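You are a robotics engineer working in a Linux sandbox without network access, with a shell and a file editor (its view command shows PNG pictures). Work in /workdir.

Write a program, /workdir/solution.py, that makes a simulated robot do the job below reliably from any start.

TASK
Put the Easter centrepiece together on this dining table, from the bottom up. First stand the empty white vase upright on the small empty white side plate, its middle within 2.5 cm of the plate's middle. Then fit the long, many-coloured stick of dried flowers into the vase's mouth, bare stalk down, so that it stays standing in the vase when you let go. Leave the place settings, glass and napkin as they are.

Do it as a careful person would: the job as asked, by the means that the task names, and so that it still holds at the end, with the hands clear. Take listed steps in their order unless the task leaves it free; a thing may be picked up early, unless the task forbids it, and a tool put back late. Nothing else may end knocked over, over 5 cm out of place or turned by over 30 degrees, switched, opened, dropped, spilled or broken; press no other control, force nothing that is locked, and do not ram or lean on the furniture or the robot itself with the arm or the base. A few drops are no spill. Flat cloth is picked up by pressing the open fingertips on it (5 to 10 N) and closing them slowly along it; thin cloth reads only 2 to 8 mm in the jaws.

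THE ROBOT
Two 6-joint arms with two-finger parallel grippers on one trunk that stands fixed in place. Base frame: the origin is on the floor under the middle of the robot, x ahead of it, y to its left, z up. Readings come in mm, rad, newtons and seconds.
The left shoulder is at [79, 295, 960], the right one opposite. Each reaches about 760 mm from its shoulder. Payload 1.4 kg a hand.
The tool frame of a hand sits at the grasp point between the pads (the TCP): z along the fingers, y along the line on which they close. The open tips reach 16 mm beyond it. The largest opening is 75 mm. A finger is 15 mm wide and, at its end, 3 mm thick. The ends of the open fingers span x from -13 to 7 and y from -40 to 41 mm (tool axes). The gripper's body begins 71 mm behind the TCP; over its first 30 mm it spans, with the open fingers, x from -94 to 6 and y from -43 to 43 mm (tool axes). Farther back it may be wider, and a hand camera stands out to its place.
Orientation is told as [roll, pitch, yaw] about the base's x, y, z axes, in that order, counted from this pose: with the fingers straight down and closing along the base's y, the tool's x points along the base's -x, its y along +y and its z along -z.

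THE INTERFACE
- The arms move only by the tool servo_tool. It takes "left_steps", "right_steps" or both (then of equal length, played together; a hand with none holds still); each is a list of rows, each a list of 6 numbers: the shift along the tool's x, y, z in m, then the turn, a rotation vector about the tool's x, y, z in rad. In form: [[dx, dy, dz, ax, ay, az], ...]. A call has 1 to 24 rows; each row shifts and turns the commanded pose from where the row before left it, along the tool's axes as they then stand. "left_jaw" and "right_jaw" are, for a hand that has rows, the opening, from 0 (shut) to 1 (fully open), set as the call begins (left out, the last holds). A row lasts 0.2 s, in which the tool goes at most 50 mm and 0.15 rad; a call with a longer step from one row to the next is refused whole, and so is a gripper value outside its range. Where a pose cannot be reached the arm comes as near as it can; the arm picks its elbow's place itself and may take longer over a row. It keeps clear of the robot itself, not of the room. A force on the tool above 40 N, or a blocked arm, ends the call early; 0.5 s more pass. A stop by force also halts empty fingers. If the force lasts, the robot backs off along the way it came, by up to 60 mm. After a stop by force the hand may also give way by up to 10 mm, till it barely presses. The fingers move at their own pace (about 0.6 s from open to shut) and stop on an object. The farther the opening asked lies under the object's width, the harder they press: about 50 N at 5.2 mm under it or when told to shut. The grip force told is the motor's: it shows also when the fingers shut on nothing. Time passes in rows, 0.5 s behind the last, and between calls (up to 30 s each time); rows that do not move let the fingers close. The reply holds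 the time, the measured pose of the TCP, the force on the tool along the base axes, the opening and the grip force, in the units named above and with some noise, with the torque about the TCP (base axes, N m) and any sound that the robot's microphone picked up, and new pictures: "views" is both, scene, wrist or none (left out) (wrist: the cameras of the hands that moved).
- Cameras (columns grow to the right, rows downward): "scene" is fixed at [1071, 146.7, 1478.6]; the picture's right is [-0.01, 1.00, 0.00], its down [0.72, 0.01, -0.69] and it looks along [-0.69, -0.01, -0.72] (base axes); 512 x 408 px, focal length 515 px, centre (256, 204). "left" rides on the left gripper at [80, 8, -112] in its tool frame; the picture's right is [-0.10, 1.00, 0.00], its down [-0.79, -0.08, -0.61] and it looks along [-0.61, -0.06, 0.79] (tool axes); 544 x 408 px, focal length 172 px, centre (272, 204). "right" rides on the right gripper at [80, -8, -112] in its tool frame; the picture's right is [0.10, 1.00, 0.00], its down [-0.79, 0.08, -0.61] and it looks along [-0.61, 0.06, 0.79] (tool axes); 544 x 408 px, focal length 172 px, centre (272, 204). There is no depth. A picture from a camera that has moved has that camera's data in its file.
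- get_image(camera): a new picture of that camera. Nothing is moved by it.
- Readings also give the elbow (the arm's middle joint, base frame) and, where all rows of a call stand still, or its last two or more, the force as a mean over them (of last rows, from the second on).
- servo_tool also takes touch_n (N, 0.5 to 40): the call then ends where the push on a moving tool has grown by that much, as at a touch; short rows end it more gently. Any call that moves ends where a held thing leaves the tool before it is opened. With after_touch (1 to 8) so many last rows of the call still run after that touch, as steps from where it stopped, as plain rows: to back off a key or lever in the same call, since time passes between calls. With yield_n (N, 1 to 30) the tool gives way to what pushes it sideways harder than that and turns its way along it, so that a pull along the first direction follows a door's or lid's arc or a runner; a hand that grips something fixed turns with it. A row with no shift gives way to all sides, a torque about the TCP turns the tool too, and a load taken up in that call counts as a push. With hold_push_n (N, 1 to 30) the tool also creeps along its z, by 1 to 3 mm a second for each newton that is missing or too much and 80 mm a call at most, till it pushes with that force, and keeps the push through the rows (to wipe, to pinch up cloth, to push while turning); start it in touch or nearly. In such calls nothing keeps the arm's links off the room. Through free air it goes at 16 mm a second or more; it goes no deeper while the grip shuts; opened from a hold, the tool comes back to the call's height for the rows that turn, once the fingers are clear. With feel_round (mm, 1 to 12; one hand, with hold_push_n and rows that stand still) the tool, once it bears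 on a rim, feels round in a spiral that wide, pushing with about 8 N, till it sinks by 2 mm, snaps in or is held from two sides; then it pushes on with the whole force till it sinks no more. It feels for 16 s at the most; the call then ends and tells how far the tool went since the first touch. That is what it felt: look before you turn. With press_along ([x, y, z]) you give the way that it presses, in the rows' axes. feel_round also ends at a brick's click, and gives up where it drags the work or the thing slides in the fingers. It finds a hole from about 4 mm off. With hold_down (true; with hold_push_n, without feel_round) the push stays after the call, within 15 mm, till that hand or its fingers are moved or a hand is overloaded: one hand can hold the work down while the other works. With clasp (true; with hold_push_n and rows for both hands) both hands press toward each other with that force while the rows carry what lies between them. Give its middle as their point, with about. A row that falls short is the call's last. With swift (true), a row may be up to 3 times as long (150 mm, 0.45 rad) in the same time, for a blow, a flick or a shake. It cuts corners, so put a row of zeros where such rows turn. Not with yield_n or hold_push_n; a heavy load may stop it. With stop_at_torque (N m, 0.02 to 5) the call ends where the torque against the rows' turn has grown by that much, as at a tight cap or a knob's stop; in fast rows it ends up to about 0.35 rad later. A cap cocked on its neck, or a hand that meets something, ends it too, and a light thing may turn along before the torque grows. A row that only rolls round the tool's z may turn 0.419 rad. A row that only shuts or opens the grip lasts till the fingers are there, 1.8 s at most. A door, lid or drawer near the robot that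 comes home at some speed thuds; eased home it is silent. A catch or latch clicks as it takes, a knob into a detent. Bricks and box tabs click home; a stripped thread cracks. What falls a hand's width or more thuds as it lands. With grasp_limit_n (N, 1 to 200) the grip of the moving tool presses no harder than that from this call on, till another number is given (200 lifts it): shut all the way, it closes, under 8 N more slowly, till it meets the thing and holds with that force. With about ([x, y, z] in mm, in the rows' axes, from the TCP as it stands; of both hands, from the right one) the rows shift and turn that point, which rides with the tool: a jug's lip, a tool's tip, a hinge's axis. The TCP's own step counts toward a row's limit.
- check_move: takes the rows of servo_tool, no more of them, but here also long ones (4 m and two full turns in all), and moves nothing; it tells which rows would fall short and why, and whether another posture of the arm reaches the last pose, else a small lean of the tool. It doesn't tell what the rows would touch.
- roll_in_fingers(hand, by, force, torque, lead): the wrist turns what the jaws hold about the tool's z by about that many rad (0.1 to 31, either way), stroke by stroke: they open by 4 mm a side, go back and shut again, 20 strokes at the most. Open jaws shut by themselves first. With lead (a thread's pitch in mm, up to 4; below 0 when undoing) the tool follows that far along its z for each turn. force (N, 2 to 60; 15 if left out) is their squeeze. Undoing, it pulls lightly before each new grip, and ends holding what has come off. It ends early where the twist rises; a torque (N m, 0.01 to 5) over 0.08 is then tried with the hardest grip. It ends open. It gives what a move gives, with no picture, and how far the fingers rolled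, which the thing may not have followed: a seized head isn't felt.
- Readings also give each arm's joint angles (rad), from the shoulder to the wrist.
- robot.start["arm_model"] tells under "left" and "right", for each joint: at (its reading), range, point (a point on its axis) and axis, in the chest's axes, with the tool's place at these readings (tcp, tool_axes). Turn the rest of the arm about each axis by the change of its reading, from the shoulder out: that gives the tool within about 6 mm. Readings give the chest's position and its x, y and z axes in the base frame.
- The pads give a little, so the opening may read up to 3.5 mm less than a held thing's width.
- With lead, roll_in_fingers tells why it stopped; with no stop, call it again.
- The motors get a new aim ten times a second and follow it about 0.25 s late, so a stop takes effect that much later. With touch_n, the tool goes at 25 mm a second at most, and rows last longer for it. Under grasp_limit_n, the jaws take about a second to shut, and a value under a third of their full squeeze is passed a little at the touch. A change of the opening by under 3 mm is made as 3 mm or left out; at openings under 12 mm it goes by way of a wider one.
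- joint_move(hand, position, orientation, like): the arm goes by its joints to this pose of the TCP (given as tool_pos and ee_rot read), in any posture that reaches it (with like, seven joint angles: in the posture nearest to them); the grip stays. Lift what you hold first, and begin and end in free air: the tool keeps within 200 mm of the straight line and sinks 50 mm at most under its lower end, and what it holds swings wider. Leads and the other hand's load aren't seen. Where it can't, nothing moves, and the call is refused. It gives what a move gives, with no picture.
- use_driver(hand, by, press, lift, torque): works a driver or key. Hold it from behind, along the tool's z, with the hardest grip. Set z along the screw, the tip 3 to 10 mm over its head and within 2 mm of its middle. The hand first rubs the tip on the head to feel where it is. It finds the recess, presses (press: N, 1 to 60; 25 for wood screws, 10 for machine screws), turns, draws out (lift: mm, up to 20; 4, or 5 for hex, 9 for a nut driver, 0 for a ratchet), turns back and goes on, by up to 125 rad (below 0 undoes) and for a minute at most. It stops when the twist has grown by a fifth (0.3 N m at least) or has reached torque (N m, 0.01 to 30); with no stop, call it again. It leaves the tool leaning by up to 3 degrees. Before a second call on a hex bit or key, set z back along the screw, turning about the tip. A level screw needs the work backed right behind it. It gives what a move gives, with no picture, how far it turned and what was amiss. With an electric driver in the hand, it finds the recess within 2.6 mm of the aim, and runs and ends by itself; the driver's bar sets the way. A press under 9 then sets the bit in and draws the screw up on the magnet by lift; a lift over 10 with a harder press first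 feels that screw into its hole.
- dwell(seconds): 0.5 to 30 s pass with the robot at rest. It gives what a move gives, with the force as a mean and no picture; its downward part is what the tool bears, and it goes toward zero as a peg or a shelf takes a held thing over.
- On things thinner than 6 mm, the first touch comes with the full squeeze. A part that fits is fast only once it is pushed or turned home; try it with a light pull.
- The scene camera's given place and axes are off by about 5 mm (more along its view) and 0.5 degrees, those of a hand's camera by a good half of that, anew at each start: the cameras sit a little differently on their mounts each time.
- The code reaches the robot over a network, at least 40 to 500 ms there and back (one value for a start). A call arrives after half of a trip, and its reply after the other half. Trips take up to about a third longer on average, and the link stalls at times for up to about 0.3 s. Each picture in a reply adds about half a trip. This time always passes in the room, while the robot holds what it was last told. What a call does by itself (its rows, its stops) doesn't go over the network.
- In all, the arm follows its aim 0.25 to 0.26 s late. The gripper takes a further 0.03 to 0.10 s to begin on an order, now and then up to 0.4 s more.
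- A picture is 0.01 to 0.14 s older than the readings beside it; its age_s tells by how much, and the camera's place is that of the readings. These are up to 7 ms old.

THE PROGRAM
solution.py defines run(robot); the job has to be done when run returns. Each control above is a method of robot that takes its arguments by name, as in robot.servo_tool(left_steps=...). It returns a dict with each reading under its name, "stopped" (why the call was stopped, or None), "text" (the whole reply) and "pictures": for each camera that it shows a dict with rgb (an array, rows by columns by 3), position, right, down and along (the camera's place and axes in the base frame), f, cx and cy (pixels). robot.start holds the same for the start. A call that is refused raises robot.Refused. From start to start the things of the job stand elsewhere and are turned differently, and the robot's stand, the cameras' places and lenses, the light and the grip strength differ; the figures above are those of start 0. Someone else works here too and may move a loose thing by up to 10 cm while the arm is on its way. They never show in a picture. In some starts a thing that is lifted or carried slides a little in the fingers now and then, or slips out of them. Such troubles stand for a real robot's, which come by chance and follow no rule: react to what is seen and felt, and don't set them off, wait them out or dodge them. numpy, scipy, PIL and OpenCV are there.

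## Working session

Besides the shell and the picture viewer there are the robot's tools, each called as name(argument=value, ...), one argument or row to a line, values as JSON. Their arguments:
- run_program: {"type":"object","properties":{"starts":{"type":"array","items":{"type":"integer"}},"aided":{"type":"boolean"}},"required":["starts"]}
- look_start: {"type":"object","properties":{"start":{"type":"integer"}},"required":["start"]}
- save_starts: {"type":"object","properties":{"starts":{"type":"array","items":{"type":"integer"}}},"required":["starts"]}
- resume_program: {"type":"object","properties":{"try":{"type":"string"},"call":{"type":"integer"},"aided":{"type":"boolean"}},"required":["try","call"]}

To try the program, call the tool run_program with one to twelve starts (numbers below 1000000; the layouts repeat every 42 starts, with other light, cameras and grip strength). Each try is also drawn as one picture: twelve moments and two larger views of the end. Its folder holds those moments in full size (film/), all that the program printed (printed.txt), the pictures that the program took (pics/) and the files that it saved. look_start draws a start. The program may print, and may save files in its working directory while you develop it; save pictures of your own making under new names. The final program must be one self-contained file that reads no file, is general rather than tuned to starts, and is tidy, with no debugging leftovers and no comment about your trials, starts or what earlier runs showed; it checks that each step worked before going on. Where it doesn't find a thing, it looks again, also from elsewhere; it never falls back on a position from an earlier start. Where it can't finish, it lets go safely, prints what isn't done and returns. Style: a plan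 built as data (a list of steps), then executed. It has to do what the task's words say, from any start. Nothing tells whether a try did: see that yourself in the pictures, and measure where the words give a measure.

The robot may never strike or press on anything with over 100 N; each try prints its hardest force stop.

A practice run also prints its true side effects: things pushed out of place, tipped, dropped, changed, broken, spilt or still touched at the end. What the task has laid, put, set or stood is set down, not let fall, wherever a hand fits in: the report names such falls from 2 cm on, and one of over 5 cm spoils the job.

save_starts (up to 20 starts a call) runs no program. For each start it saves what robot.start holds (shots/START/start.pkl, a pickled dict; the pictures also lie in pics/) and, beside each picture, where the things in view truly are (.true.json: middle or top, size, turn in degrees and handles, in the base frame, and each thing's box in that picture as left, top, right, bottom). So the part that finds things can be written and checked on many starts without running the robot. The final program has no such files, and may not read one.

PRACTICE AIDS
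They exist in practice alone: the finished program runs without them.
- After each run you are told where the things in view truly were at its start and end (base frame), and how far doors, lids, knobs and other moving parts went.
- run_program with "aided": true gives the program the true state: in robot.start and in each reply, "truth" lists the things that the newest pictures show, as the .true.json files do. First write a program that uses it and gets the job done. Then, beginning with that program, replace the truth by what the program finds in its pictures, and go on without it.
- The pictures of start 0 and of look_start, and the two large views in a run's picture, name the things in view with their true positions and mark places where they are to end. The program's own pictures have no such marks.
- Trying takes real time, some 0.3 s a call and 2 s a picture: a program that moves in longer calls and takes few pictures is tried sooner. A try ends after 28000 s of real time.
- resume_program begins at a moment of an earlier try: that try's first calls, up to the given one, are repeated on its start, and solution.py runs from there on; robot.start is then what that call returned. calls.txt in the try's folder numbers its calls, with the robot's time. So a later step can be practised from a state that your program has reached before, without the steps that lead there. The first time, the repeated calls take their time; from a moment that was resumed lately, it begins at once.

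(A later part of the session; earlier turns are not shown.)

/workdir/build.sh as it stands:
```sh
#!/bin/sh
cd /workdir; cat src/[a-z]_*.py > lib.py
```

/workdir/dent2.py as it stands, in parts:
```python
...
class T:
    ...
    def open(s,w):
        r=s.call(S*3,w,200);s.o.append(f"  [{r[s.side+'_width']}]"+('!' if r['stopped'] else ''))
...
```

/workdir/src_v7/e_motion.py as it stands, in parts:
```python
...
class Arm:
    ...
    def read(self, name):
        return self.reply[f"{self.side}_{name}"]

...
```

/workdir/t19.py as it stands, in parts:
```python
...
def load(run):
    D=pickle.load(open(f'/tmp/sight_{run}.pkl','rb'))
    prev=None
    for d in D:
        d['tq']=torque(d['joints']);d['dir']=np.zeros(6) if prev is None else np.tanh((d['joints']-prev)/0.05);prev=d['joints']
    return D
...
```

View /workdir/runs/106_start142/film.png

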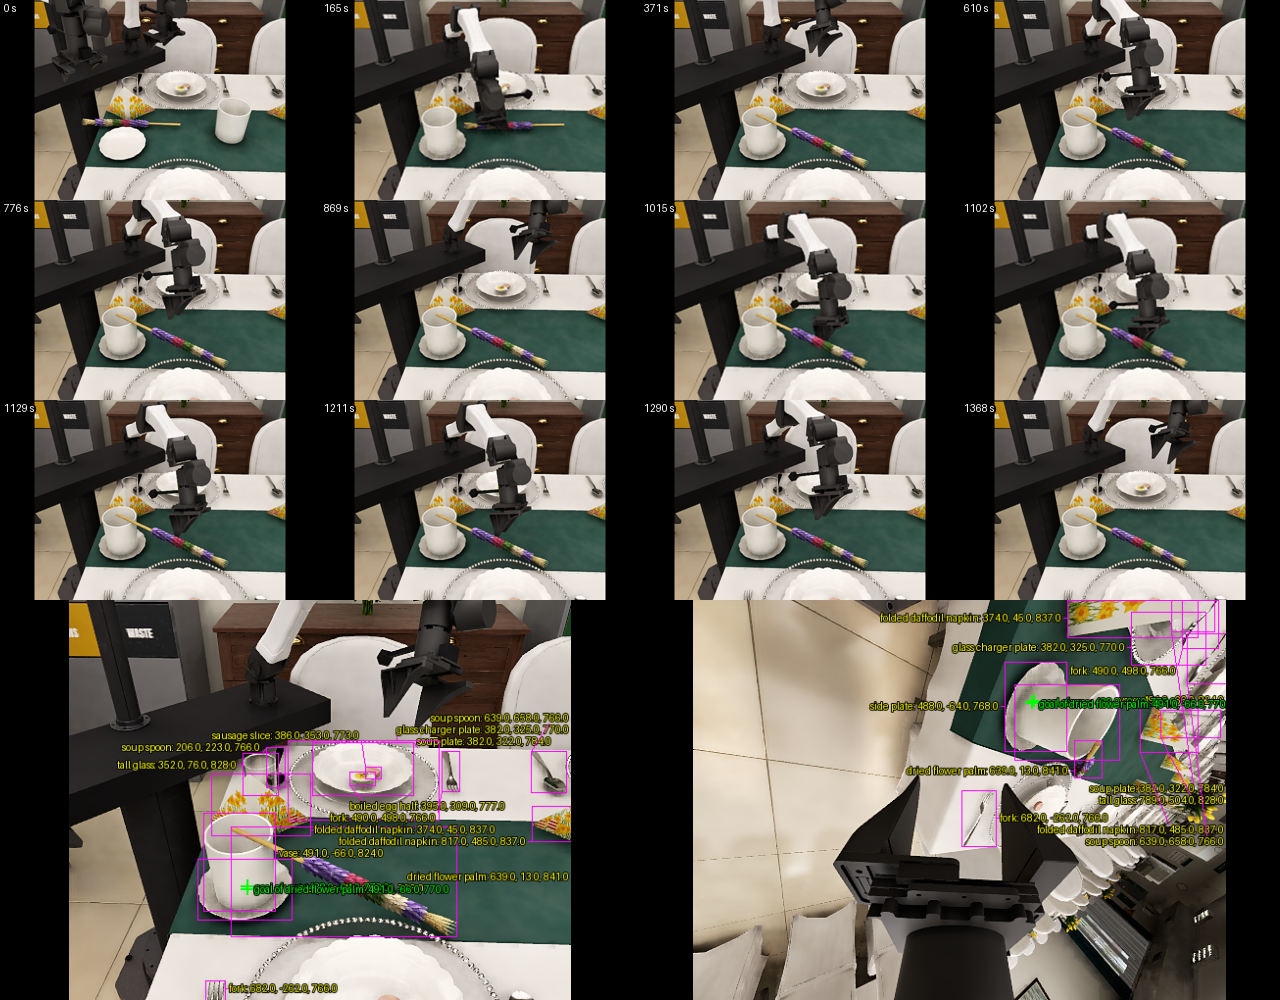

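View /workdir/runs/106_start143/film.png

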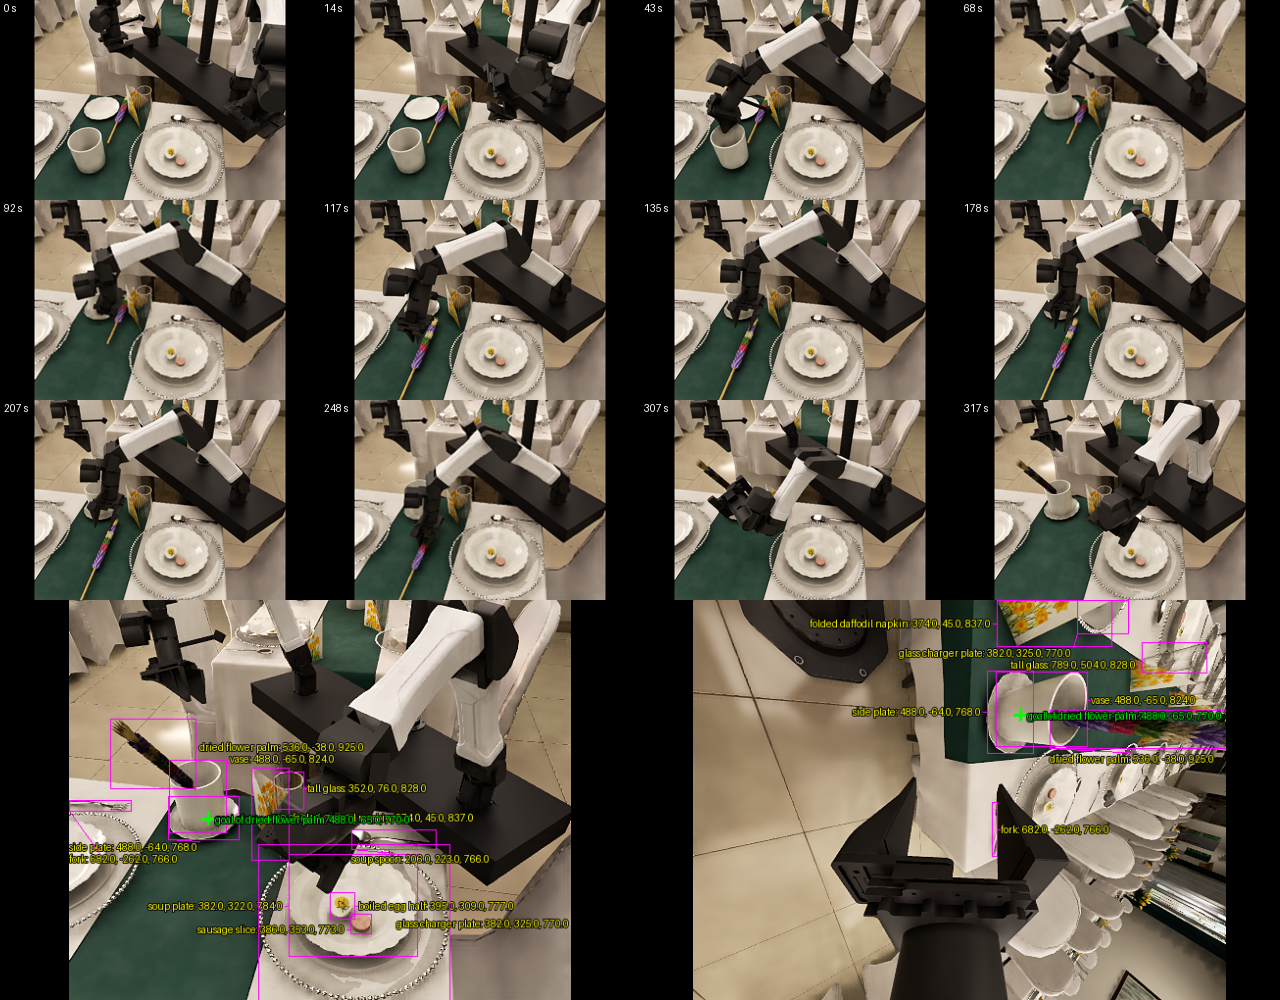

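```bash
cd /workdir && cmp solution.py good_v7.py && echo same; ls runs/106_start142/pics | awk -F_ '{print $1}' | uniq | head -40 | tr '\n' ' '; echo; ls runs/106_start143/pics | awk -F_ '{print $1}' | uniq | tr '\n' ' '; echo; ls runs/106_start141/pics | awk -F_ '{print $1}' | uniq | tr '\n' ' '; echo; cat dev.py; cat sm.sh; cat gl.py; ls *.md *.txt 2>/dev/null
```

```text
same
000 001 006 009 011 020 028 042 045 048 050 062 065 068 070 100 108 116 118 120 122 180 182 184 186 243 245 247 249 305 307 309 311 367 369 371 373 428 430 432 
000 001 006 009 011 020 028 044 047 050 052 064 067 070 072 111 122 124 126 128 186 193 199 208 211 
000 001 006 009 011 020 029 044 047 050 053 065 068 071 073 103 113 115 117 119 186 194 200 209 212 
"""dev wrapper: logs against truth when aided"""
import sys,pickle,time;sys.path.insert(0,'/workdir')
import lib
from lib import *
from devvis import things_of
LOG=[];f0=lambda v:np.round(np.asarray(v,float)).astype(int).tolist()
out=open('dev.txt','w')
def say(*a):
    print(*a,file=out);out.flush()
class Spy:
    def __init__(s,r): s.r=r;s.start=r.start;s.Refused=r.Refused;s.n=0;s.last=r.start
    def servo_tool(s,**k):
        rep=s.r.servo_tool(**k);s.n+=1;s.last=rep
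        LOG.append((s.n,{a:b for a,b in k.items()},{a:b for a,b in rep.items() if a not in('pictures',)}))
        return rep
def hook(name,after):
    f=getattr(Job,name)
    def g(job,*a,**k):
        t0=time.process_time();r=f(job,*a,**k);after(job,name,time.process_time()-t0);return r
    g.__name__=name;setattr(Job,name,g)
    for goal in PLAN:
        goal.steps[:]=[g if s is f else s for s in goal.steps]
def tr(job): return job.robot.last.get('truth') or []
def one(job,n):
    l=[t for t in tr(job) if t['name']==n and 'centre' in t];return l[0] if l else None
def centre(n,t): return t.foot+60*t.axis if n=='vase' else t.tip+179*t.along if n=='stick' else t+8*UP
NAMES={'vase':'vase','plate':'side plate','stick':'dried flower palm'}
def head(job): return f"#{job.robot.n} t={job.robot.last['clock']:.0f}"
def looked(job,name,dt):
    o=[]
    for n in sorted(job.seen):
        t=one(job,NAMES[n]);c=centre(n,job.things[n]);o.append(f"{n} {max(job.ratings[n]):.2f} {f0(c)}"+(f" err {f0(c-t['centre'])}" if t else '')+(f" tilt {np.degrees(np.arccos(job.things[n].axis[2])):.0f}/{t and t['tilt']}" if n=='vase' and c[2]>821 else ''))
    say(head(job),f'look {dt:.1f}s',' | '.join(o),'MISSING '+str({k:[round(x,2) for x in v] for k,v in job.ratings.items() if k not in job.seen}) if set(job.ratings)-job.seen else '')
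    say('      ',[(a,b,round(float(np.linalg.norm(c)),1)) for a,b,c in getattr(job.rig,'last',[])],'L',np.round(np.degrees(job.rig.errors_of('left')[:6]),1).tolist(),f0(job.rig.errors_of('left')[6:9]))
def heldf(job,name,dt):
    n=job.holding;th=carried(job.arm.pose,job.held);t=one(job,NAMES[n]);c=centre(n,th)
    say('       HELD',*locate_held.last,('depth %.0f'%(120+job.held[0]@job.held[1]) if n=='vase' else 's %.0f'%-(job.held[0]@job.held[1])),'w',job.arm.read('width'),'tilt %.0f'%np.degrees(np.arccos(th[1][2])),f0(c),(f"err {f0(c-t['centre'])} {t.get('tilt')} {t.get('foot_top_z')}" if t else ''))
def stepped(job,name,dt):
    a=job.arm
    say(head(job),name,f'{dt:.1f}s',*((a.side,'tcp',f0(a.pose.position),'miss',f0(a.miss()),'q',np.round(a.joints,2).tolist(),'w',a.read('width'),'g',a.read('finger_force'),'F',a.read('contact_force')) if a else ()))
    if name=='straddle': say('       hold',f0(job.held[0]),np.round(job.held[1],2).tolist(),'tilt %.0f'%np.degrees(np.arccos(-a.pose.rotation[2,2])))
def surveyed(job,name,dt):
    t=one(job,'folded daffodil napkin');b,r,o=getattr(locate_napkin,'last',(np.zeros(3),0,[]));say(head(job),'survey',f0(b[:2]),f0(np.degrees(b[2])),round(r,2),np.round(o,2),t and t['centre'],[f0(a.pose.position) for a in job.arms.values()])
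import copy
LOOKS=[]
_look=Job.look
def look(job):
    before=dict(n=job.robot.n+1,errors=job.rig.errors.copy(),cov=job.rig.covariance.copy(),things=dict(job.things),seen=set(job.seen),holding=job.holding,held=job.held,side=job.arm and job.arm.side,calibrated=set(job.calibrated))
    _look(job)
    rep=job.robot.last
    before.update(reply={k:v for k,v in rep.items() if k!='pictures'},shots={c:{k:(cv2.imencode('.png',np.asarray(v))[1] if k=='rgb' else v) for k,v in sh.items()} for c,sh in rep['pictures'].items()},errors2=job.rig.errors.copy(),things2=dict(job.things))
    LOOKS.append(before)
Job.look=look
hook('look',looked);hook('check_hold',heldf);hook('survey',surveyed)
for n in ('straddle','take_hold','grip_stick','release','back_out','lift_vase','carry_vase','lift_stick','raise_stick_over_vase','drag_stick'): hook(n,stepped)
_init=Setback.__init__
def init(s,*a): _init(s,*a);say('   SETBACK',*a)
Setback.__init__=init
def run(robot):
    try: lib.run(Spy(robot))
    finally: pickle.dump(LOG,open('log.pkl','wb'));pickle.dump(LOOKS,open('looks.pkl','wb'))
#!/bin/sh
# short view of a run's log
for r in "$@"; do echo "=== $r"; grep -v "^       \[" runs/$r/dev.txt | sed -e 's/ look [0-9.]*s/ L/' -e 's/ [0-9.]*s left/ l/' -e 's/ [0-9.]*s right/ R/' -e 's/, /,/g' | cut -c1-230; done
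import pickle,sys,glob,re
for run in [d for a in sys.argv[1:] for d in sorted(glob.glob(f'runs/{a}*'))]:
    L=pickle.load(open(f'{run}/log.pkl','rb'))
    for m in re.finditer(r'#(\d+) t=\d+ grip_stick \S+ (\w+)',open(f'{run}/dev.txt').read()):
        n0,s=int(m[1]),m[2];o=[]
        for n,k,r in L[n0-2:]:
            if n>n0 and s+'_jaw' in k: break
            w=r[s+'_width'];o.append((f"{w}/" if not o or w!=w0 else '')+f"{r[s+'_finger_force']}"+('!' if r['stopped'] else '')+('L' if 'views' in k else ''));w0=w
        print(run[5:],n0,*o)
o3.txt
o4.txt
```

```bash
cd /workdir && sh build.sh && cp dev.py solution.py && ls -t *.py | head -24 | tr '\n' ' '; python3 gl.py 104 | cut -c1-260; python3 - <<'E'
from PIL import Image
rows=[('106_start141',['073','103']),('106_start142',['100','108']),('106_start143',['072','111'])]
W=Image.new('RGB',(4*400,3*300))
for r,(d,ns) in enumerate(rows):
    k=0
    for n in ns:
        for c in ('left','scene'):
            W.paste(Image.open(f'runs/{d}/pics/{n}_{c}.png').resize((400,300)),(400*k,300*r));k+=1
W.save('/tmp/a.png')
E
```

```text
solution.py lib.py good_v7.py gl.py dev.py t59.py dev_ease.py t58.py t57.py tc.py t56.py t55.py ph.py dl.py good_v6.py t54.py dev_inj.py t36.py wedge.py ser4.py t53.py t52.py band4.py band3.py 104_start123 217 28.9/1.4 1.8 1.9 2.0 1.8 1.6 2.0L 1.5 1.8 1.3 1.6 2.0 1.5 1.8L 1.8 1.7 2.2 1.6 2.0 1.4L 1.2 1.3 1.4 2.1
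104_start128 92 29.4/0.9 1.6 0.1 0.1 0.0 0.1 0.1L 0.1 0.1 0.2 0.0
104_start128 163 27.3/3.7 3.6 3.4 3.7 3.6 3.9 3.1L 3.8 3.7 3.8 3.7 4.0 3.3 4.0L 4.4 3.3 3.4 3.8 3.0 3.3L 4.0 3.8 3.5 3.3
104_start230 90 29.3/1.5 1.3 1.5 1.6 1.7 1.6 1.8L 1.6 1.5 1.6 1.7 1.9 1.2L 1.5 1.6 2.1 1.9 2.0 2.4L 1.7 1.9 1.6 1.4
104_start231 83 29.2/1.6 1.4 1.7 1.1 1.2 0.9 1.1L 1.4 1.1 1.1 1.0 1.5 1.1 1.4L 0.8 1.7 1.9 0.9 0.8 1.5L 1.3 2.2 1.3 1.0
104_start232 89 28.8/1.6 2.0 1.7 2.2 1.8 1.5 2.0L 1.6 1.9 1.5 1.6 2.1 1.6 1.3L 2.1 2.4 2.4 1.4 1.6 1.8L 1.7 1.4 1.9 1.9
104_start233 95 28.7/1.4 1.3 1.4 1.7 1.6 1.1 1.2L 1.5 1.7 1.1 1.7 2.1 1.3 1.0L 1.5 1.6 2.1 1.6 1.3 2.2L 1.4 1.2 1.5 1.9
104_start234 110 28.6/2.2 1.9 1.4 1.7 1.3 1.3 1.8L 28.4/1.4 1.4 1.6 28.6/1.7 28.4/1.7 2.0L 28.6/2.1 1.7 1.6 1.8 28.4/2.0 1.8L 28.6/1.6 1.3 1.8 1.6
104_start235 105 28.9/1.7 1.3 2.0 1.9 1.9 2.3 1.4L 2.2 1.9 1.9 1.4 1.7 2.0L 2.1 1.8 2.3 1.5 1.9 1.7L 1.8 1.5 1.4 1.6
104_start236 83 29.6/1.4 1.5 1.5 1.9 1.8 1.4 1.3L 1.7 1.2 1.3 1.5 1.2 1.5 1.4L 1.4 1.6 1.9 1.3 1.1 1.5L 1.6 0.9 1.1 1.0
104_start237 124 29.7/1.3 1.0 1.4 1.1 0.7 1.0 0.4L 1.0 1.0 1.2 0.9 0.8 1.3 0.9L 0.8 1.1 1.2 0.7 1.0 1.0L 1.1 0.8 1.4 1.4
104_start238 107 29.2/1.3 1.5 1.0 1.2 1.3 1.1 1.2L 1.9 1.3 1.5 1.8 1.2 1.6L 1.1 0.9 1.1 1.7 1.2 1.1L 1.0 1.5 1.1 1.4
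104_start240 112 27.7/1.4 1.1 27.6/1.1 0.6 0.3 1.0 0.3L 0.9 0.4 0.2 0.2 0.0 0.2
104_start240 180 25.5/2.7 3.1 25.4/2.3 2.3 2.3 2.3 1.7L 2.0 2.2 2.0 2.2 1.8 2.9L 2.3 2.5 1.9 2.2 2.6 1.8L 2.6 2.4 2.1 2.9
```

View /tmp/a.png

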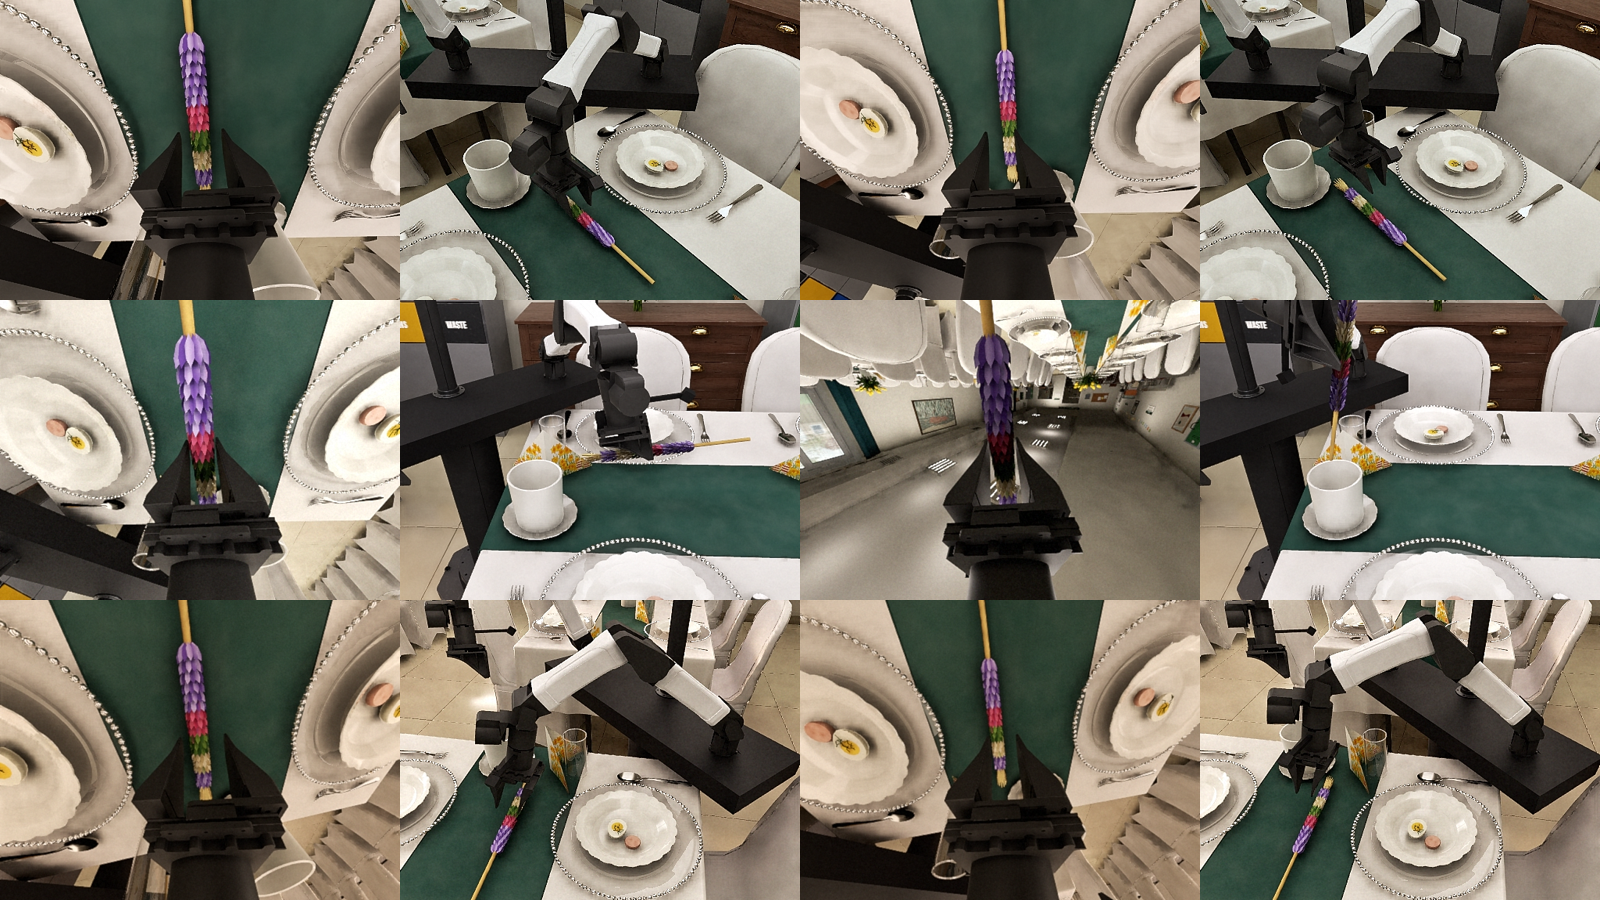

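run_program(
  starts=[141,143],
  aided=true,
)

```text
start 141: the program ran to its end; ended at 288 s after 129 calls; force stops 0; side effects: none; picture: runs/107_start141/film.png
truly, at the start (base frame, mm): vase middle [647.0, 196.0, 820.0], turned 40.0 degrees; side plate middle [488.0, -64.0, 768.0], turned 135.0 degrees; dried flower palm middle [429.0, 12.0, 775.0], turned -135.0 degrees; folded daffodil napkin middle [374.0, 45.0, 837.0], turned -133.0 degrees; tall glass middle [352.0, 76.0, 828.0], turned 135.0 degrees; sausage slice middle [386.0, 353.0, 773.0], turned 135.0 degrees; soup plate middle [382.0, 322.0, 784.0], turned 126.0 degrees; glass charger plate middle [382.0, 325.0, 770.0], turned -154.0 degrees; boiled egg half middle [395.0, 309.0, 777.0], turned 39.0 degrees; fork middle [490.0, 498.0, 766.0], turned -48.0 degrees; soup spoon middle [206.0, 223.0, 766.0], turned -42.0 degrees
truly, at the end (base frame, mm): vase middle [488.0, -66.0, 824.0], turned 29.0 degrees; side plate middle [488.0, -64.0, 768.0], turned 135.0 degrees; dried flower palm middle [524.0, -27.0, 928.0], turned 43.0 degrees; vase top [488.0, -66.0, 770.0], turned 29.0 degrees; boiled egg half middle [395.0, 309.0, 777.0], turned 39.0 degrees; soup plate middle [382.0, 322.0, 784.0], turned 126.0 degrees; glass charger plate middle [382.0, 325.0, 770.0], turned -154.0 degrees; sausage slice middle [386.0, 353.0, 773.0], turned 135.0 degrees; tall glass middle [352.0, 76.0, 828.0], turned 135.0 degrees; folded daffodil napkin middle [374.0, 45.0, 837.0], turned -133.0 degrees; fork middle [490.0, 498.0, 766.0], turned -48.0 degrees; soup spoon middle [206.0, 223.0, 766.0], turned -42.0 degrees; fork middle [682.0, -262.0, 766.0], turned 137.0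 degrees; tall glass middle [789.0, 504.0, 828.0], turned 135.0 degrees; folded daffodil napkin middle [817.0, 485.0, 837.0], turned -140.0 degrees
Setback: the vase is no longer where it was

start 143: the program ran to its end; ended at 271 s after 146 calls; force stops 0; side effects: none; picture: runs/107_start143/film.png
truly, at the start (base frame, mm): vase middle [633.0, 170.0, 820.0], turned 55.0 degrees; side plate middle [488.0, -64.0, 768.0], turned 135.0 degrees; dried flower palm middle [429.0, 12.0, 775.0], turned -135.0 degrees; folded daffodil napkin middle [374.0, 45.0, 837.0], turned -133.0 degrees; tall glass middle [352.0, 76.0, 828.0], turned 135.0 degrees; sausage slice middle [386.0, 353.0, 773.0], turned 135.0 degrees; soup plate middle [382.0, 322.0, 784.0], turned 126.0 degrees; glass charger plate middle [382.0, 325.0, 770.0], turned -154.0 degrees; boiled egg half middle [395.0, 309.0, 777.0], turned 39.0 degrees; fork middle [490.0, 498.0, 766.0], turned -48.0 degrees; soup spoon middle [206.0, 223.0, 766.0], turned -42.0 degrees; fork middle [682.0, -262.0, 766.0], turned 137.0 degrees
truly, at the end (base frame, mm): vase middle [489.0, -65.0, 824.0], turned 51.0 degrees; side plate middle [488.0, -64.0, 768.0], turned 135.0 degrees; dried flower palm middle [524.0, -22.0, 924.0], turned 52.0 degrees; vase top [489.0, -65.0, 770.0], turned 51.0 degrees; boiled egg half middle [395.0, 309.0, 777.0], turned 39.0 degrees; soup plate middle [382.0, 322.0, 784.0], turned 126.0 degrees; glass charger plate middle [382.0, 325.0, 770.0], turned -154.0 degrees; sausage slice middle [386.0, 353.0, 773.0], turned 135.0 degrees; tall glass middle [352.0, 76.0, 828.0], turned 135.0 degrees; soup spoon middle [206.0, 223.0, 766.0], turned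 -42.0 degrees; folded daffodil napkin middle [374.0, 45.0, 837.0], turned -133.0 degrees; fork middle [490.0, 498.0, 766.0], turned -48.0 degrees; fork middle [682.0, -262.0, 766.0], turned 137.0 degrees
Setback: the vase is no longer where it was
```

```bash
cd /workdir && cp good_v7.py solution.py; python3 gl.py 107 | cut -c1-260; cat dev_ease.py; cat tc.py; cat t59.py
```

```text
107_start141 99 29.7/1.4 1.8 0.7 0.9 0.9 1.3 1.4L 1.4 1.4 1.2 1.3 1.8 1.7 1.6L 1.2 1.4 1.3 1.1 1.6 1.7L 1.8 1.4 1.7 1.3
107_start143 117 26.1/2.1 2.1 2.4 1.9 2.4 2.1 1.6L 2.1 2.5 2.2 2.1 2.2 2.1 2.0L 2.0 1.6 2.3 2.4 1.9 2.4L 1.6 2.0 1.8 1.4
import sys;sys.path.insert(0,'/workdir')
exec(open('/workdir/dev.py').read())
def series(job,n=24,force=1.3):
    job.grip,job.arm=job.with_least_leeway(lambda:job.best_pick(job.things["stick"]),"stick")
    job.reach_for_stick();arm=job.arm;base=arm.goal;along=job.things['stick'].along
    rng=np.random.default_rng(0);log=[]
    def order(d):
        c=arm.reply['clock'];stop=False
        if d is not None: arm.opening=arm.read('width')+d
        try: arm.send([STILL])
        except Slip: stop=True
        tr.append((d,arm.read('width'),arm.read('finger_force'),stop,arm.reply['clock']-c,arm.read('tool_pos')[2]));return arm.read('finger_force')
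    def step():
        w=arm.read('width')
        for by in (-1.95,-2.1,-2.3,-2.6):
            f=order(by)
            if arm.read('width')<w-1: break
        return f
    for k in range(n):
        tr=[]
        if k%6==0:
            if k:
                order(48-arm.read('width'));pose=Pose(base.position+rng.uniform(-12,12)*along,base.rotation)
                with suppress(Setback): arm.move_towards(raised(pose,10),SLOW);arm.move_towards(pose,SLOW)
            order(36-arm.read('width'))
        else: order(int(rng.integers(4,6)))
        for j in range(14):
            f=step()
            if f>0.2: f=np.mean([f]+[order(None) for _ in range(2 if f>0.6 else 1)])
            if f>force or arm.read('width')<19: break
            order(4 if f<0.25 else 5);order(-3)
        log.append((f,tr));pickle.dump(log,open('series.pkl','wb'))
        if arm.read('width')<19: break
    order(20)
    raise DeadEnd('done')
PLAN[1].steps[1]=series
import sys,pickle;sys.path.insert(0,"/workdir")
import numpy as np
S=[[0.]*6]
def series3(robot,limits,n=200,seed=1):
    rng=np.random.default_rng(seed);log=[];w=36
    for k in range(n):
        L=limits[k%len(limits)];o=w+rng.uniform(5,12)
        r=robot.servo_tool(left_steps=S*3,left_jaw=o/75);c0=r['clock'];tr=[]
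        r=robot.servo_tool(left_steps=S,left_jaw=0.,grasp_limit_n=L);tr.append((r['clock']-c0,r['left_width'],r['left_finger_force']))
        for rows in (6,1):
            r=robot.servo_tool(left_steps=S*rows);tr.append((r['clock']-c0,r['left_width'],r['left_finger_force']))
        w=r['left_width']
        log.append((L,o,tr));pickle.dump(log,open('series.pkl','wb'))
        if w<19: break
        w=min(w,36)
    robot.servo_tool(left_steps=S*3,left_jaw=48/75)
def ease(robot,n,force,seed=0,side='left'):
    rng=np.random.default_rng(seed);log=[];y0=a0=0;first=34
    def call(rows,w=None):
        return robot.servo_tool(**{side+'_steps':rows},**({side+'_jaw':w/75} if w is not None else {}))
    for k in range(n):
        y,a=rng.uniform(-3,3),rng.uniform(-.04,.04)
        if k%4==0:
            call(S,48);r=call([[0,0,0,0,0,-a0],[0,(y-y0)/1000,0,0,0,0],[0,0,0,0,0,a]]);y0,a0=y,a;first=34
        else: r=call(S,first+5)
        tr=[]
        def order(d):
            nonlocal r
            c=r['clock'];w=r[side+'_width'];r=call(S*2,None if d is None else w+d)
            tr.append((d,r[side+'_width'],r[side+'_finger_force'],bool(r['stopped']),r['clock']-c));return r[side+'_finger_force']
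        f=order(round(first-r[side+'_width']))
        for j in range(12):
            f=np.mean([order(None) for _ in range(3 if f>0.25 else 1)]+[f])
            if f>force or r[side+'_width']<19: break
            order(4 if f<0.2 else 5);order(-1.9);f=order(-1.9)
        first=r[side+'_width']+1
        log.append((f,tr));pickle.dump(log,open('series.pkl','wb'))
        if r[side+'_width']<19: break
    call(S*3,48)
import pickle,glob,numpy as np
rows=[]
for p in sorted(glob.glob('runs/103*/series.pkl')):
    log=pickle.load(open(p,'rb'));zs=[]
    for k,(f,tr) in enumerate(log):
        prev=np.nan
        for i in range(1,len(tr)):
            d=tr[i][0]
            if d is not None and -2.7<d<0 and tr[i][1]<tr[i-1][1]-1:
                j=i+1
                while j<len(tr) and tr[j][0] is None: j+=1
                F=np.mean([t[2] for t in tr[i:j]])
                rows.append((int(p[14:17]),prev,tr[i-1][2],F,tr[i-1][1]-tr[i][1],d,tr[i][3]));prev=F
        zs.append(tr[-1][5])
    print(p[14:17],np.round(np.array(zs)-log[0][1][0][5],1)[:12],len(log[0][1]))
R=np.array(rows)
print('anomalies');print(np.round(R[R[:,4]>3.6],2))
for lo,hi in((0,.25),(.25,.5),(.5,.8),(.8,1),(1,1.1),(1.1,1.2),(1.2,1.31)):
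    m=(R[:,1]>=lo)&(R[:,1]<hi);print(lo,hi,m.sum(),'start>0.3: %.2f'%(R[m,2]>0.3).mean(),'F %.2f +- %.2f max %.1f'%(R[m,3].mean(),R[m,3].std(),R[m,3].max()),'anom',(R[m,4]>3.6).sum())
print('start>0.3',(R[:,2]>0.3).sum(),np.unique(R[R[:,2]>0.3,0],return_counts=True))
```

```bash
cd /workdir && python3 t59.py | tail -16; python3 - <<'E'
import pickle,re
def show(run):
    L=pickle.load(open(f'runs/{run}/log.pkl','rb'));txt=open(f'runs/{run}/dev.txt').read()
    for m in re.finditer(r'#(\d+) t=\d+ grip_stick \S+ (\w+)',txt):
        n1,s=int(m[1]),m[2]
        n0=max(int(x) for x in re.findall(r'#(\d+) t=\d+ straddle',txt) if int(x)<n1)
        o=[];w=L[n0-1][2][s+'_width']
        for n,k,r in L[n0:n1+4]:
            o.append((f"\n  [{k[s+'_jaw']*75-w:+.1f}]" if k.get(s+'_jaw',0)*75-w>0 else f"[{k[s+'_jaw']*75-w:+.1f}]" if s+'_jaw' in k else '')+(f"{r[s+'_width']}/" if r[s+'_width']!=w else '')+f"{r[s+'_finger_force']}"+('!' if r['stopped'] else ''));w=r[s+'_width']
        print(run,re.findall(r'HELD.* (s \d+)',txt)[:1],*o)
for r in('104_start128','104_start240','107_start141'):show(r)
E
```

```text
211 [-0.7 -0.7 -0.6 -0.4 -1.4 -1.2 -1.7 -1.7 -1.6 -1.4 -1.6 -1.6] 10
216 [-0.7 -0.9 -1.1 -0.9 -0.9 -1.  -0.3 -0.3 -0.2 -0.2 -0.2 -0.2] 17
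anomalies
[[121.     0.97   0.     1.4    4.6   -1.95   0.  ]
 [211.     1.13   0.9    1.67   4.2   -1.95   0.  ]
 [211.     1.2    1.     1.2    4.3   -1.95   0.  ]
 [216.     1.07   0.4    1.63   4.3   -1.95   0.  ]
 [216.     1.     0.     1.73   4.6   -1.95   0.  ]]
0 0.25 113 start>0.3: 0.04 F 0.90 +- 0.53 max 1.9 anom 0
0.25 0.5 53 start>0.3: 0.04 F 0.96 +- 0.28 max 1.6 anom 0
0.5 0.8 145 start>0.3: 0.01 F 1.01 +- 0.41 max 2.1 anom 0
0.8 1 87 start>0.3: 0.18 F 1.28 +- 0.29 max 1.8 anom 1
1 1.1 55 start>0.3: 0.27 F 1.48 +- 0.33 max 2.0 anom 2
1.1 1.2 42 start>0.3: 0.43 F 1.52 +- 0.30 max 2.1 anom 1
1.2 1.31 70 start>0.3: 0.47 F 1.60 +- 0.35 max 2.1 anom 1
start>0.3 92 (array([121., 123., 124., 126., 127., 128., 208., 209., 211., 216.]), array([23, 15,  5,  2, 11,  6,  4, 11, 11,  4]))
104_start128 ['s 210'] 0.0 [-11.0]36.9/0.2 [-2.0]34.1/0.1 0.0 
  [+4.0]38.1/0.0 [-3.0]35.0/0.0 [-2.0]31.9/0.2 0.1 
  [+4.0]36.0/0.0 [-3.0]32.9/0.2 [-1.9]30.1/0.8 0.6 0.5 1.2 
  [+5.0]35.0/0.1 [-3.0]32.2/0.0 [-1.9]29.4/0.8 1.2 1.1 1.4 
  [+5.0]34.1/0.1 [-3.0]31.3/0.8 
  [+4.0]35.3/0.1 [-3.0]32.2/0.2 [-1.9]29.4/0.7 1.2 1.5 1.2 0.7 0.9 1.6 0.1 0.1 0.0 0.1
104_start128 ['s 210'] [-11.0]36.9/0.0 [-2.0]34.1/0.0 0.1 
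  [+4.0]38.1/0.0 [-3.0]35.0/0.0 [-2.0]31.9/0.1 0.1 
  [+4.0]36.0/0.1 [-3.0]32.9/0.1 [-1.9]30.1/0.3 1.3 0.2 0.8 
  [+5.0]35.0/0.1 [-3.0]32.2/0.0 [-1.9]29.4/1.2 1.2 0.7 1.5 
  [+5.0]34.4/0.1 [-3.0]31.3/0.4 [-1.9]28.8/1.6 1.3 1.5 1.9 2.2 2.0 1.7 
  [+5.0]33.8/0.0 [-33.8]29.8/0.3 0.6 1.2 0.7 0.1 
  [+5.0]34.7/0.0 [-34.7]29.1/1.3 1.2 1.7 1.7 1.0 
  [+5.0]34.1/0.1 [-34.1]27.3/3.4 3.2 3.7 3.7 3.6 3.4 3.7 3.6 3.9
104_start240 ['s 197'] [-10.7]36.7/0.0 [-2.0]33.7/0.0 0.1 
  [+4.0]37.7/0.1 [-3.0]34.7/0.1 [-2.0]31.7/0.0 0.0 
  [+4.0]35.8/0.0 [-3.0]32.8/0.0 [-1.9]29.8/0.4 0.6 0.0 0.8 
  [+5.0]34.8/0.1 [-3.0]31.9/0.1 [-1.9]28.9/0.8 0.4 0.4 1.1 
  [+5.0]33.9/0.0 [-3.0]30.9/0.1 [-1.9]27.9/1.4 0.7 0.9 0.6 
  [+5.0]33.0/0.1 [-3.0]30.0/0.0 [-1.9]27.3/1.1 1.5 1.0 1.5 
  [+5.0]32.2/0.0 [-3.0]29.5/1.0 
  [+4.0]33.4/0.1 [-3.0]30.4/0.6 [-2.0]27.7/1.5 0.7 1.6 1.5 1.3 1.4 1.1 27.6/1.1 0.6 0.3 1.0
104_start240 ['s 197'] [-10.6]36.5/0.0 [-2.0]33.5/0.0 0.1 
  [+4.0]37.4/0.0 [-3.0]34.5/0.0 [-2.0]31.5/0.2 0.1 
  [+4.0]35.4/0.0 [-3.0]32.4/0.2 [-1.9]29.5/0.4 0.2 0.5 0.6 
  [+5.0]34.5/0.0 [-3.0]31.5/0.0 [-1.9]28.6/0.6 0.5 1.1 1.2 
  [+5.0]33.5/0.0 [-3.0]30.6/0.1 [-1.9]27.8/1.5 1.3 1.6 1.4 1.0 1.2 1.3 
  [+5.0]32.8/0.0 [-32.8]27.0/0.7 1.3 0.5 1.2 1.0 
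  [+5.0]31.9/0.0 [-31.9]25.5/3.0 3.3 2.6 2.7 3.1 25.4/2.3 2.3 2.3 2.3
107_start141 ['s 206'] [-10.9]37.0/0.1 [-2.0]34.0/0.1 0.2 
  [+4.0]38.0/0.0 [-3.0]35.0/0.0 [-2.0]32.0/0.3 0.3 0.4 0.3 
  [+5.0]37.0/0.2 [-3.0]34.0/0.1 [-2.0]31.0/0.6 0.7 31.4/1.0 31.0/1.2 
  [+5.0]36.3/0.1 [-3.0]33.3/0.0 [-1.9]30.4/0.7 0.6 1.1 1.0 
  [+5.0]35.3/0.1 [-3.0]32.3/0.3 [-1.9]29.7/0.8 1.6 1.5 1.4 1.4 1.4 1.8 0.7 0.9 0.9 1.3
```

```bash
cd /workdir && grep -l "grasp_limit" *.py | tr '\n' ' '; echo; ls runs | sed 's/_start/ /' | awk '{a[$1]=a[$1]" "$2} END{for(k in a) print k":"a[k]}' | sort | tail -32 | cut -c1-70 | tr '\n' ';'; echo; ls runs/*/series.pkl | wc -l; for f in $(ls -d runs/*/ ); do if grep -q "grasp_limit\|shut_jaws\|series" $f/solution.py 2>/dev/null && [ $(wc -l < $f/solution.py) -lt 60 ]; then echo "$f $(md5sum < $f/solution.py | cut -c1-6)"; fi; done | sort -u -k2 | sort | tr '\n' ' '
```

```text
band.py band2.py band3.py band4.py cyc.py dent.py dent2.py good_v1.py good_v6.py good_v7.py lib.py solution.py t30.py t33.py t39.py t53.py tc.py v2.py v3.py v4.py wedge.py zl.py 
076: 3 6;077: 200 201 202 203 204 205 206 208;078: 200;079: 204;080: 200;081: 204;082: 200;083: 204;084: 200;085: 204;086: 200 208 209 210 211 212 213 216;087: 209;088: 209;089: 209;090: 213;091: 209;092: 211;093: 209;094: 209;095: 208 209 213 216 217 218;096: 208 209 216;097: 121 122 123 124 125 126 127 128;098: 121 123 124 126 127 128;099: 127;100: 127;101: 209;102: 209;103: 121 123 124 126 127 128 208 209 211 216;104: 123 128 230 231 232 233 234 235 236 237 238 240;105: 129 130 131 132 133 134 135 136 137 138 139 140;106: 141 142 143 144 145 146 147 148 149 150 151 152;107: 141 143;
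23
runs/007_start0/ c4c60d runs/008_start0/ 6c5af5 runs/015_start2/ c1625e runs/016_start2/ 4e8e70 runs/018_start3/ 6f31c5 runs/029_start101/ c439b0 runs/040_start101/ 5457c3 runs/063_start119/ d9aa64 runs/065_start119/ c12dbb runs/078_start200/ 7333ae runs/080_start200/ b2cc12 runs/082_start200/ 858fc8 runs/084_start200/ d95436 runs/100_start127/ 7bba6b runs/103_start121/ a6d370 
```

```bash
cd /workdir && for f in runs/{078_start200,080_start200,082_start200,084_start200,087_start209,088_start209,089_start209,090_start213,091_start209,093_start209,094_start209,099_start127,100_start127,101_start209,102_start209}; do echo "== $f $(wc -l < $f/solution.py) $(grep -o 'grasp_limit_n=[A-Za-z0-9.]*\|shut_jaws([^)]*)\|series3([^)]*)\|ease(robot[^)]*)' $f/solution.py | sort -u | tr '\n' ' ')"; done; cat band4.py | head -40; cat ser4.py | head -30
```

```text
== runs/078_start200 26 
== runs/080_start200 20 
== runs/082_start200 23 
== runs/084_start200 20 
== runs/087_start209 3 
== runs/088_start209 3 
== runs/089_start209 3 
== runs/090_start213 3 
== runs/091_start209 3 
== runs/093_start209 3 
== runs/094_start209 3 
== runs/099_start127 3 
== runs/100_start127 3 series3(robot,[1]) 
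== runs/101_start209 3 series3(robot,[1]) 
== runs/102_start209 3 ease(robot,40,1.5) 
import numpy as np
S=[[0.]*6]
def run(robot):
    out=open('dent.txt','w');rng=np.random.default_rng(4)
    def call(rows,w=None,lim=None):
        k={}
        if w is not None:k['left_jaw']=max(w,0)/75
        if lim is not None:k['grasp_limit_n']=lim
        r=robot.servo_tool(left_steps=rows,**k);return r['left_width'],r['left_finger_force'],r['clock']
    o=[]
    for c in range(50):
        call(S*3,45+3*rng.random())
        a=call(S*6,0.0,2.5);w,F,t=call(S)
        if w<14: break
        w2,F2,t2=call(S,w+0.7-0.33*F);e=call(S*2)
        jolt=abs(w2-w)>0.35 or F2>F+3 or abs(e[0]-w)>0.35
        f=call(S*3,None,F+3) if c%3==2 else e
        o.append((f'({a[0]}/{a[1]})' if abs(a[0]-w)>0.4 else '')+f'{w}/{F}'+(f'>>{w2}/{F2},{e[0]}/{e[1]}' if jolt else '')+('T' if t2-t>1.3 else '')+(f'L>{f[0]}/{f[1]}' if abs(f[0]-e[0])>0.35 else ''))
    print(*o,file=out)
    out.flush()
import sys,pickle,glob,numpy as np
for run in sys.argv[1:]:
    log=pickle.load(open(glob.glob(f'runs/{run}*/series.pkl')[0],'rb'))
    c=np.array([tr[-1][1]+tr[-1][2]/1.26 for L,o,tr in log]);F=np.array([tr[-1][2] for L,o,tr in log]);Ls=[l[0] for l in log]
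    print(run,len(log),'t',np.round([x[0] for x in log[0][2]],1),'c:',*['%.1f'%np.median(c[k:k+8]) for k in range(0,len(c),8)])
    for L in sorted(set(Ls),key=str):
        m=np.array([x==L for x in Ls]);print('  L',L,'n',m.sum(),'F hist',np.histogram(F[m],[0,.7,2,4,30])[0],'moved:',*[f"{k}:"+'>'.join(f'{w}/{f}' for _,w,f in l[2]) for k,l in enumerate(log) if l[0]==L and np.ptp([x[1] for x in l[2]])>0.8 and l[2][0][2]<3 and l[2][0][1]<c[max(k-1,0)]+0.5][:8])
    print('  last',*[f"L{l[0]}:"+'>'.join(f'{w}/{f}' for _,w,f in l[2]) for l in log[-3:]])
```

```bash
cd /workdir && python3 ser4.py 087 088 089 090 091 093 094 099 100 101 2>&1 | cut -c1-330; for f in runs/{087_start209,088_start209,089_start209,090_start213,091_start209,093_start209,094_start209,099_start127}; do tail -1 $f/solution.py | cut -c1-120; done
```

```text
Traceback (most recent call last):
  File "/workdir/ser4.py", line 3, in <module>
    log=pickle.load(open(glob.glob(f'runs/{run}*/series.pkl')[0],'rb'))
                         ~~~~~~~~~~~~~~~~~~~~~~~~~~~~~~~~~~~~^^^
IndexError: list index out of range
def run(robot): wedge(robot,[27.5,27,26.5,26,25.5],pics=True)
def run(robot): wedge2(robot,[27.5,27,26.5],pics=True)
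def run(robot): trial(robot,[(2.5,0,0)],60)
def run(robot): trial(robot,[(2.5,0,0)],60)
def run(robot): trial2(robot,[1.3,1.6,2.0],120)
def run(robot): press(robot,[(16,2,50),(16,4,50),(20,3,50),(12.5,3,50),(16,3,-100),(16,3,100)],unroll=0.5)
def run(robot): press(robot,[(16,2,50),(16,4,50),(20,3,50),(12.5,3,50),(16,3,-100),(16,3,100)],unroll=0.0)
def run(robot): probe(robot)
```

```bash
cd /workdir && for r in 078 079 080 081 082 083 084 085 100 101; do python3 ser4.py $r 2>/dev/null | cut -c1-300; done; sed -n '/def trial(/,/def press/p' wedge.py | head -50; for r in 089_start209 090_start213 091_start209; do ls runs/$r | tr '\n' ' '; tail -c 500 runs/$r/*.txt | grep -v servo_tool | tail -6 | cut -c1-500; done
```

```text
100 200 t [1.8 3.6 4.4] c: 30.5 30.3 30.7 31.0 30.8 29.7 26.4 26.4 26.8 26.3 25.5 25.4 25.3 25.1 25.1 24.6 24.4 24.1 24.2 24.1 24.1 24.2 24.2 24.4 24.3
  L 1 n 200 F hist [ 20 120  38  22] moved: 50:29.2/0.5>28.0/1.2>28.0/1.1 57:26.4/0.2>23.6/3.3>23.6/2.9
  last L1:22.0/7.3>21.2/3.8>21.2/3.7 L1:23.6/1.2>23.6/0.9>23.6/0.9 L1:20.4/14.2>20.4/5.6>20.4/5.3
101 21 t [2.1 3.9 4.7] c: 25.0 24.7 24.4
  L 1 n 21 F hist [ 2 11  3  5] moved: 2:28.6/0.6>21.1/4.5>21.1/4.4 20:24.0/0.5>16.3/15.6>16.6/5.8
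  last L1:23.8/1.8>23.8/0.7>23.8/0.8 L1:24.0/1.2>24.0/0.7>24.0/0.7 L1:24.0/0.5>16.3/15.6>16.6/5.8
def trial(robot,conds,n=60,seed=0,side='left'):
    """conds: list of (limit, extra height, roll change)"""
    f,arm=setup(robot,side);base=arm.goal;out=open('dent.txt','w');rng=np.random.default_rng(seed)
    y=base.rotation[:,1];along=unit(np.cross(y,UP));across=np.cross(UP,along);log=[];c0=None;o=[]
    def g(): return f"{arm.read('width')}/{arm.read('finger_force')}"
    for k in range(n):
        L,h,roll=conds[k%len(conds)]
        try:
            pose=Pose(base.position+h*UP+rng.uniform(-2.5,2.5)*across,spin(along*roll)@base.rotation)
            arm.opening=48+rng.uniform(-1.5,1.5)
            rows=[]
            for p in (raised(pose,12),raised(pose,6),pose): rows+=arm.rows_to(arm.solve(p),SLOW)
            arm.send([STILL]+rows,grasp_limit_n=200)
            arm.opening=0.0;arm.send([STILL]*6,grasp_limit_n=L);a=g();w1=arm.read('width');arm.send([STILL])
            w,F=arm.read('width'),arm.read('finger_force');c=w+F/1.26
            ref=np.median([x[1] for x in log[-3:]]) if log else c
            log.append((k%len(conds),c,w,F));o.append(f"{'abcdef'[k%len(conds)]}"+(f'({a})' if abs(w1-w)>0.4 else '')+g()+('*' if c<ref-1.4 else ''))
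            if w<17: break
        except Setback as e: o.append('STOP')
    print(*o,file=out);out.flush()
    try: arm.open_jaws(48.0)
    except Setback: pass
import pickle
def trial2(robot,limits,n=120,seed=0,side='left',stop=20.5,opening=46):
    f,arm=setup(robot,side);base=arm.goal;rng=np.random.default_rng(seed)
    y=base.rotation[:,1];along=unit(np.cross(y,UP));across=np.cross(UP,along);log=[]
    def g(): return (arm.reply['clock']-t0,arm.read('width'),arm.read('finger_force'))
    for k in range(n):
        L=limits[k%len(limits)];tr=[]
        try:
            pose=Pose(base.position+rng.uniform(-2.5,2.5)*across,base.rotation)
            o=arm.opening=opening+rng.uniform(-2,2)
            rows=[]
            for p in (raised(pose,8),pose): rows+=arm.rows_to(arm.solve(p),STEADY)
            arm.send([STILL]*2+rows,grasp_limit_n=200);t0=arm.reply['clock']
            arm.opening=0.0;arm.send([[(-1)**k*1e-4,0,0,0,0,0]],grasp_limit_n=L);tr.append(g());arm.send([STILL]*4);tr.append(g())
        except Setback as e: tr=[]
        if tr:
            log.append((L,o,tr));pickle.dump(log,open('series.pkl','wb'))
            if tr[-1][1]<stop: break
    try: arm.open_jaws(48.0)
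    except Setback: pass
def press(robot,conds,unroll=0.0):
calls.txt dent.txt film film.png pics printed.txt solution.py ==> runs/089_start209/calls.txt <==

==> runs/089_start209/dent.txt <==
.0* a22.3/2.3* a26.2/2.4 a22.3/2.4 a22.1/2.4 a22.8/1.5 STOP a25.2/1.4 a20.4/6.6 a22.8/5.3 a17.0/7.0* a19.7/1.9* a17.5/4.5* a21.6/3.4 a24.2/2.2 a21.1/2.7 a22.6/1.3 a22.8/1.5 a20.6/4.2 a22.3/1.7 a20.2/1.5* a22.6/1.7 a21.4/2.0 a21.4/3.1 a20.2/2.3* a21.8/2.5 a19.0/4.7 a24.5/1.8 a24.0/2.3 a22.6/2.0* a19.7/4.0* a19.7/3.1* a20.2/5.1 a20.2/6.3 a24.0/3.8 a24.7/2.5 a23.5/4.4 a23.0/5.7 a24.0/4.3 a23.8/3.4 a24.5/3.3 a24.2/3.4 a23.3/4.9 a24.0/3.3 a24.0/3.9 a24.7/3.4 a23.8/3.8 a23.0/5.8 a17.8/6.1* a19.4/2.5*

==> runs/089_start209/printed.txt <==
calls.txt dent.txt film film.png pics printed.txt solution.py ==> runs/090_start213/calls.txt <==

==> runs/090_start213/dent.txt <==
a23.7/3.5 a22.7/4.6 a22.7/4.5 a23.9/2.0 a24.6/2.3 a25.8/1.5 a23.0/4.0 a23.0/4.4 a23.7/2.5 a24.2/2.0 a22.5/5.0 a23.7/2.7 a23.4/3.0 a25.8/1.6 a23.9/2.7 a23.7/2.6 a20.4/4.3* a(19.0/1.6)19.6/4.7* a19.5/4.8 a20.9/2.2 a21.4/1.5 a20.3/3.0 a20.2/4.1 a20.7/1.8 a16.9/6.1

==> runs/090_start213/printed.txt <==
calls.txt film film.png pics printed.txt series.pkl solution.py ==> runs/091_start209/calls.txt <==

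==> runs/091_start209/printed.txt <==
```

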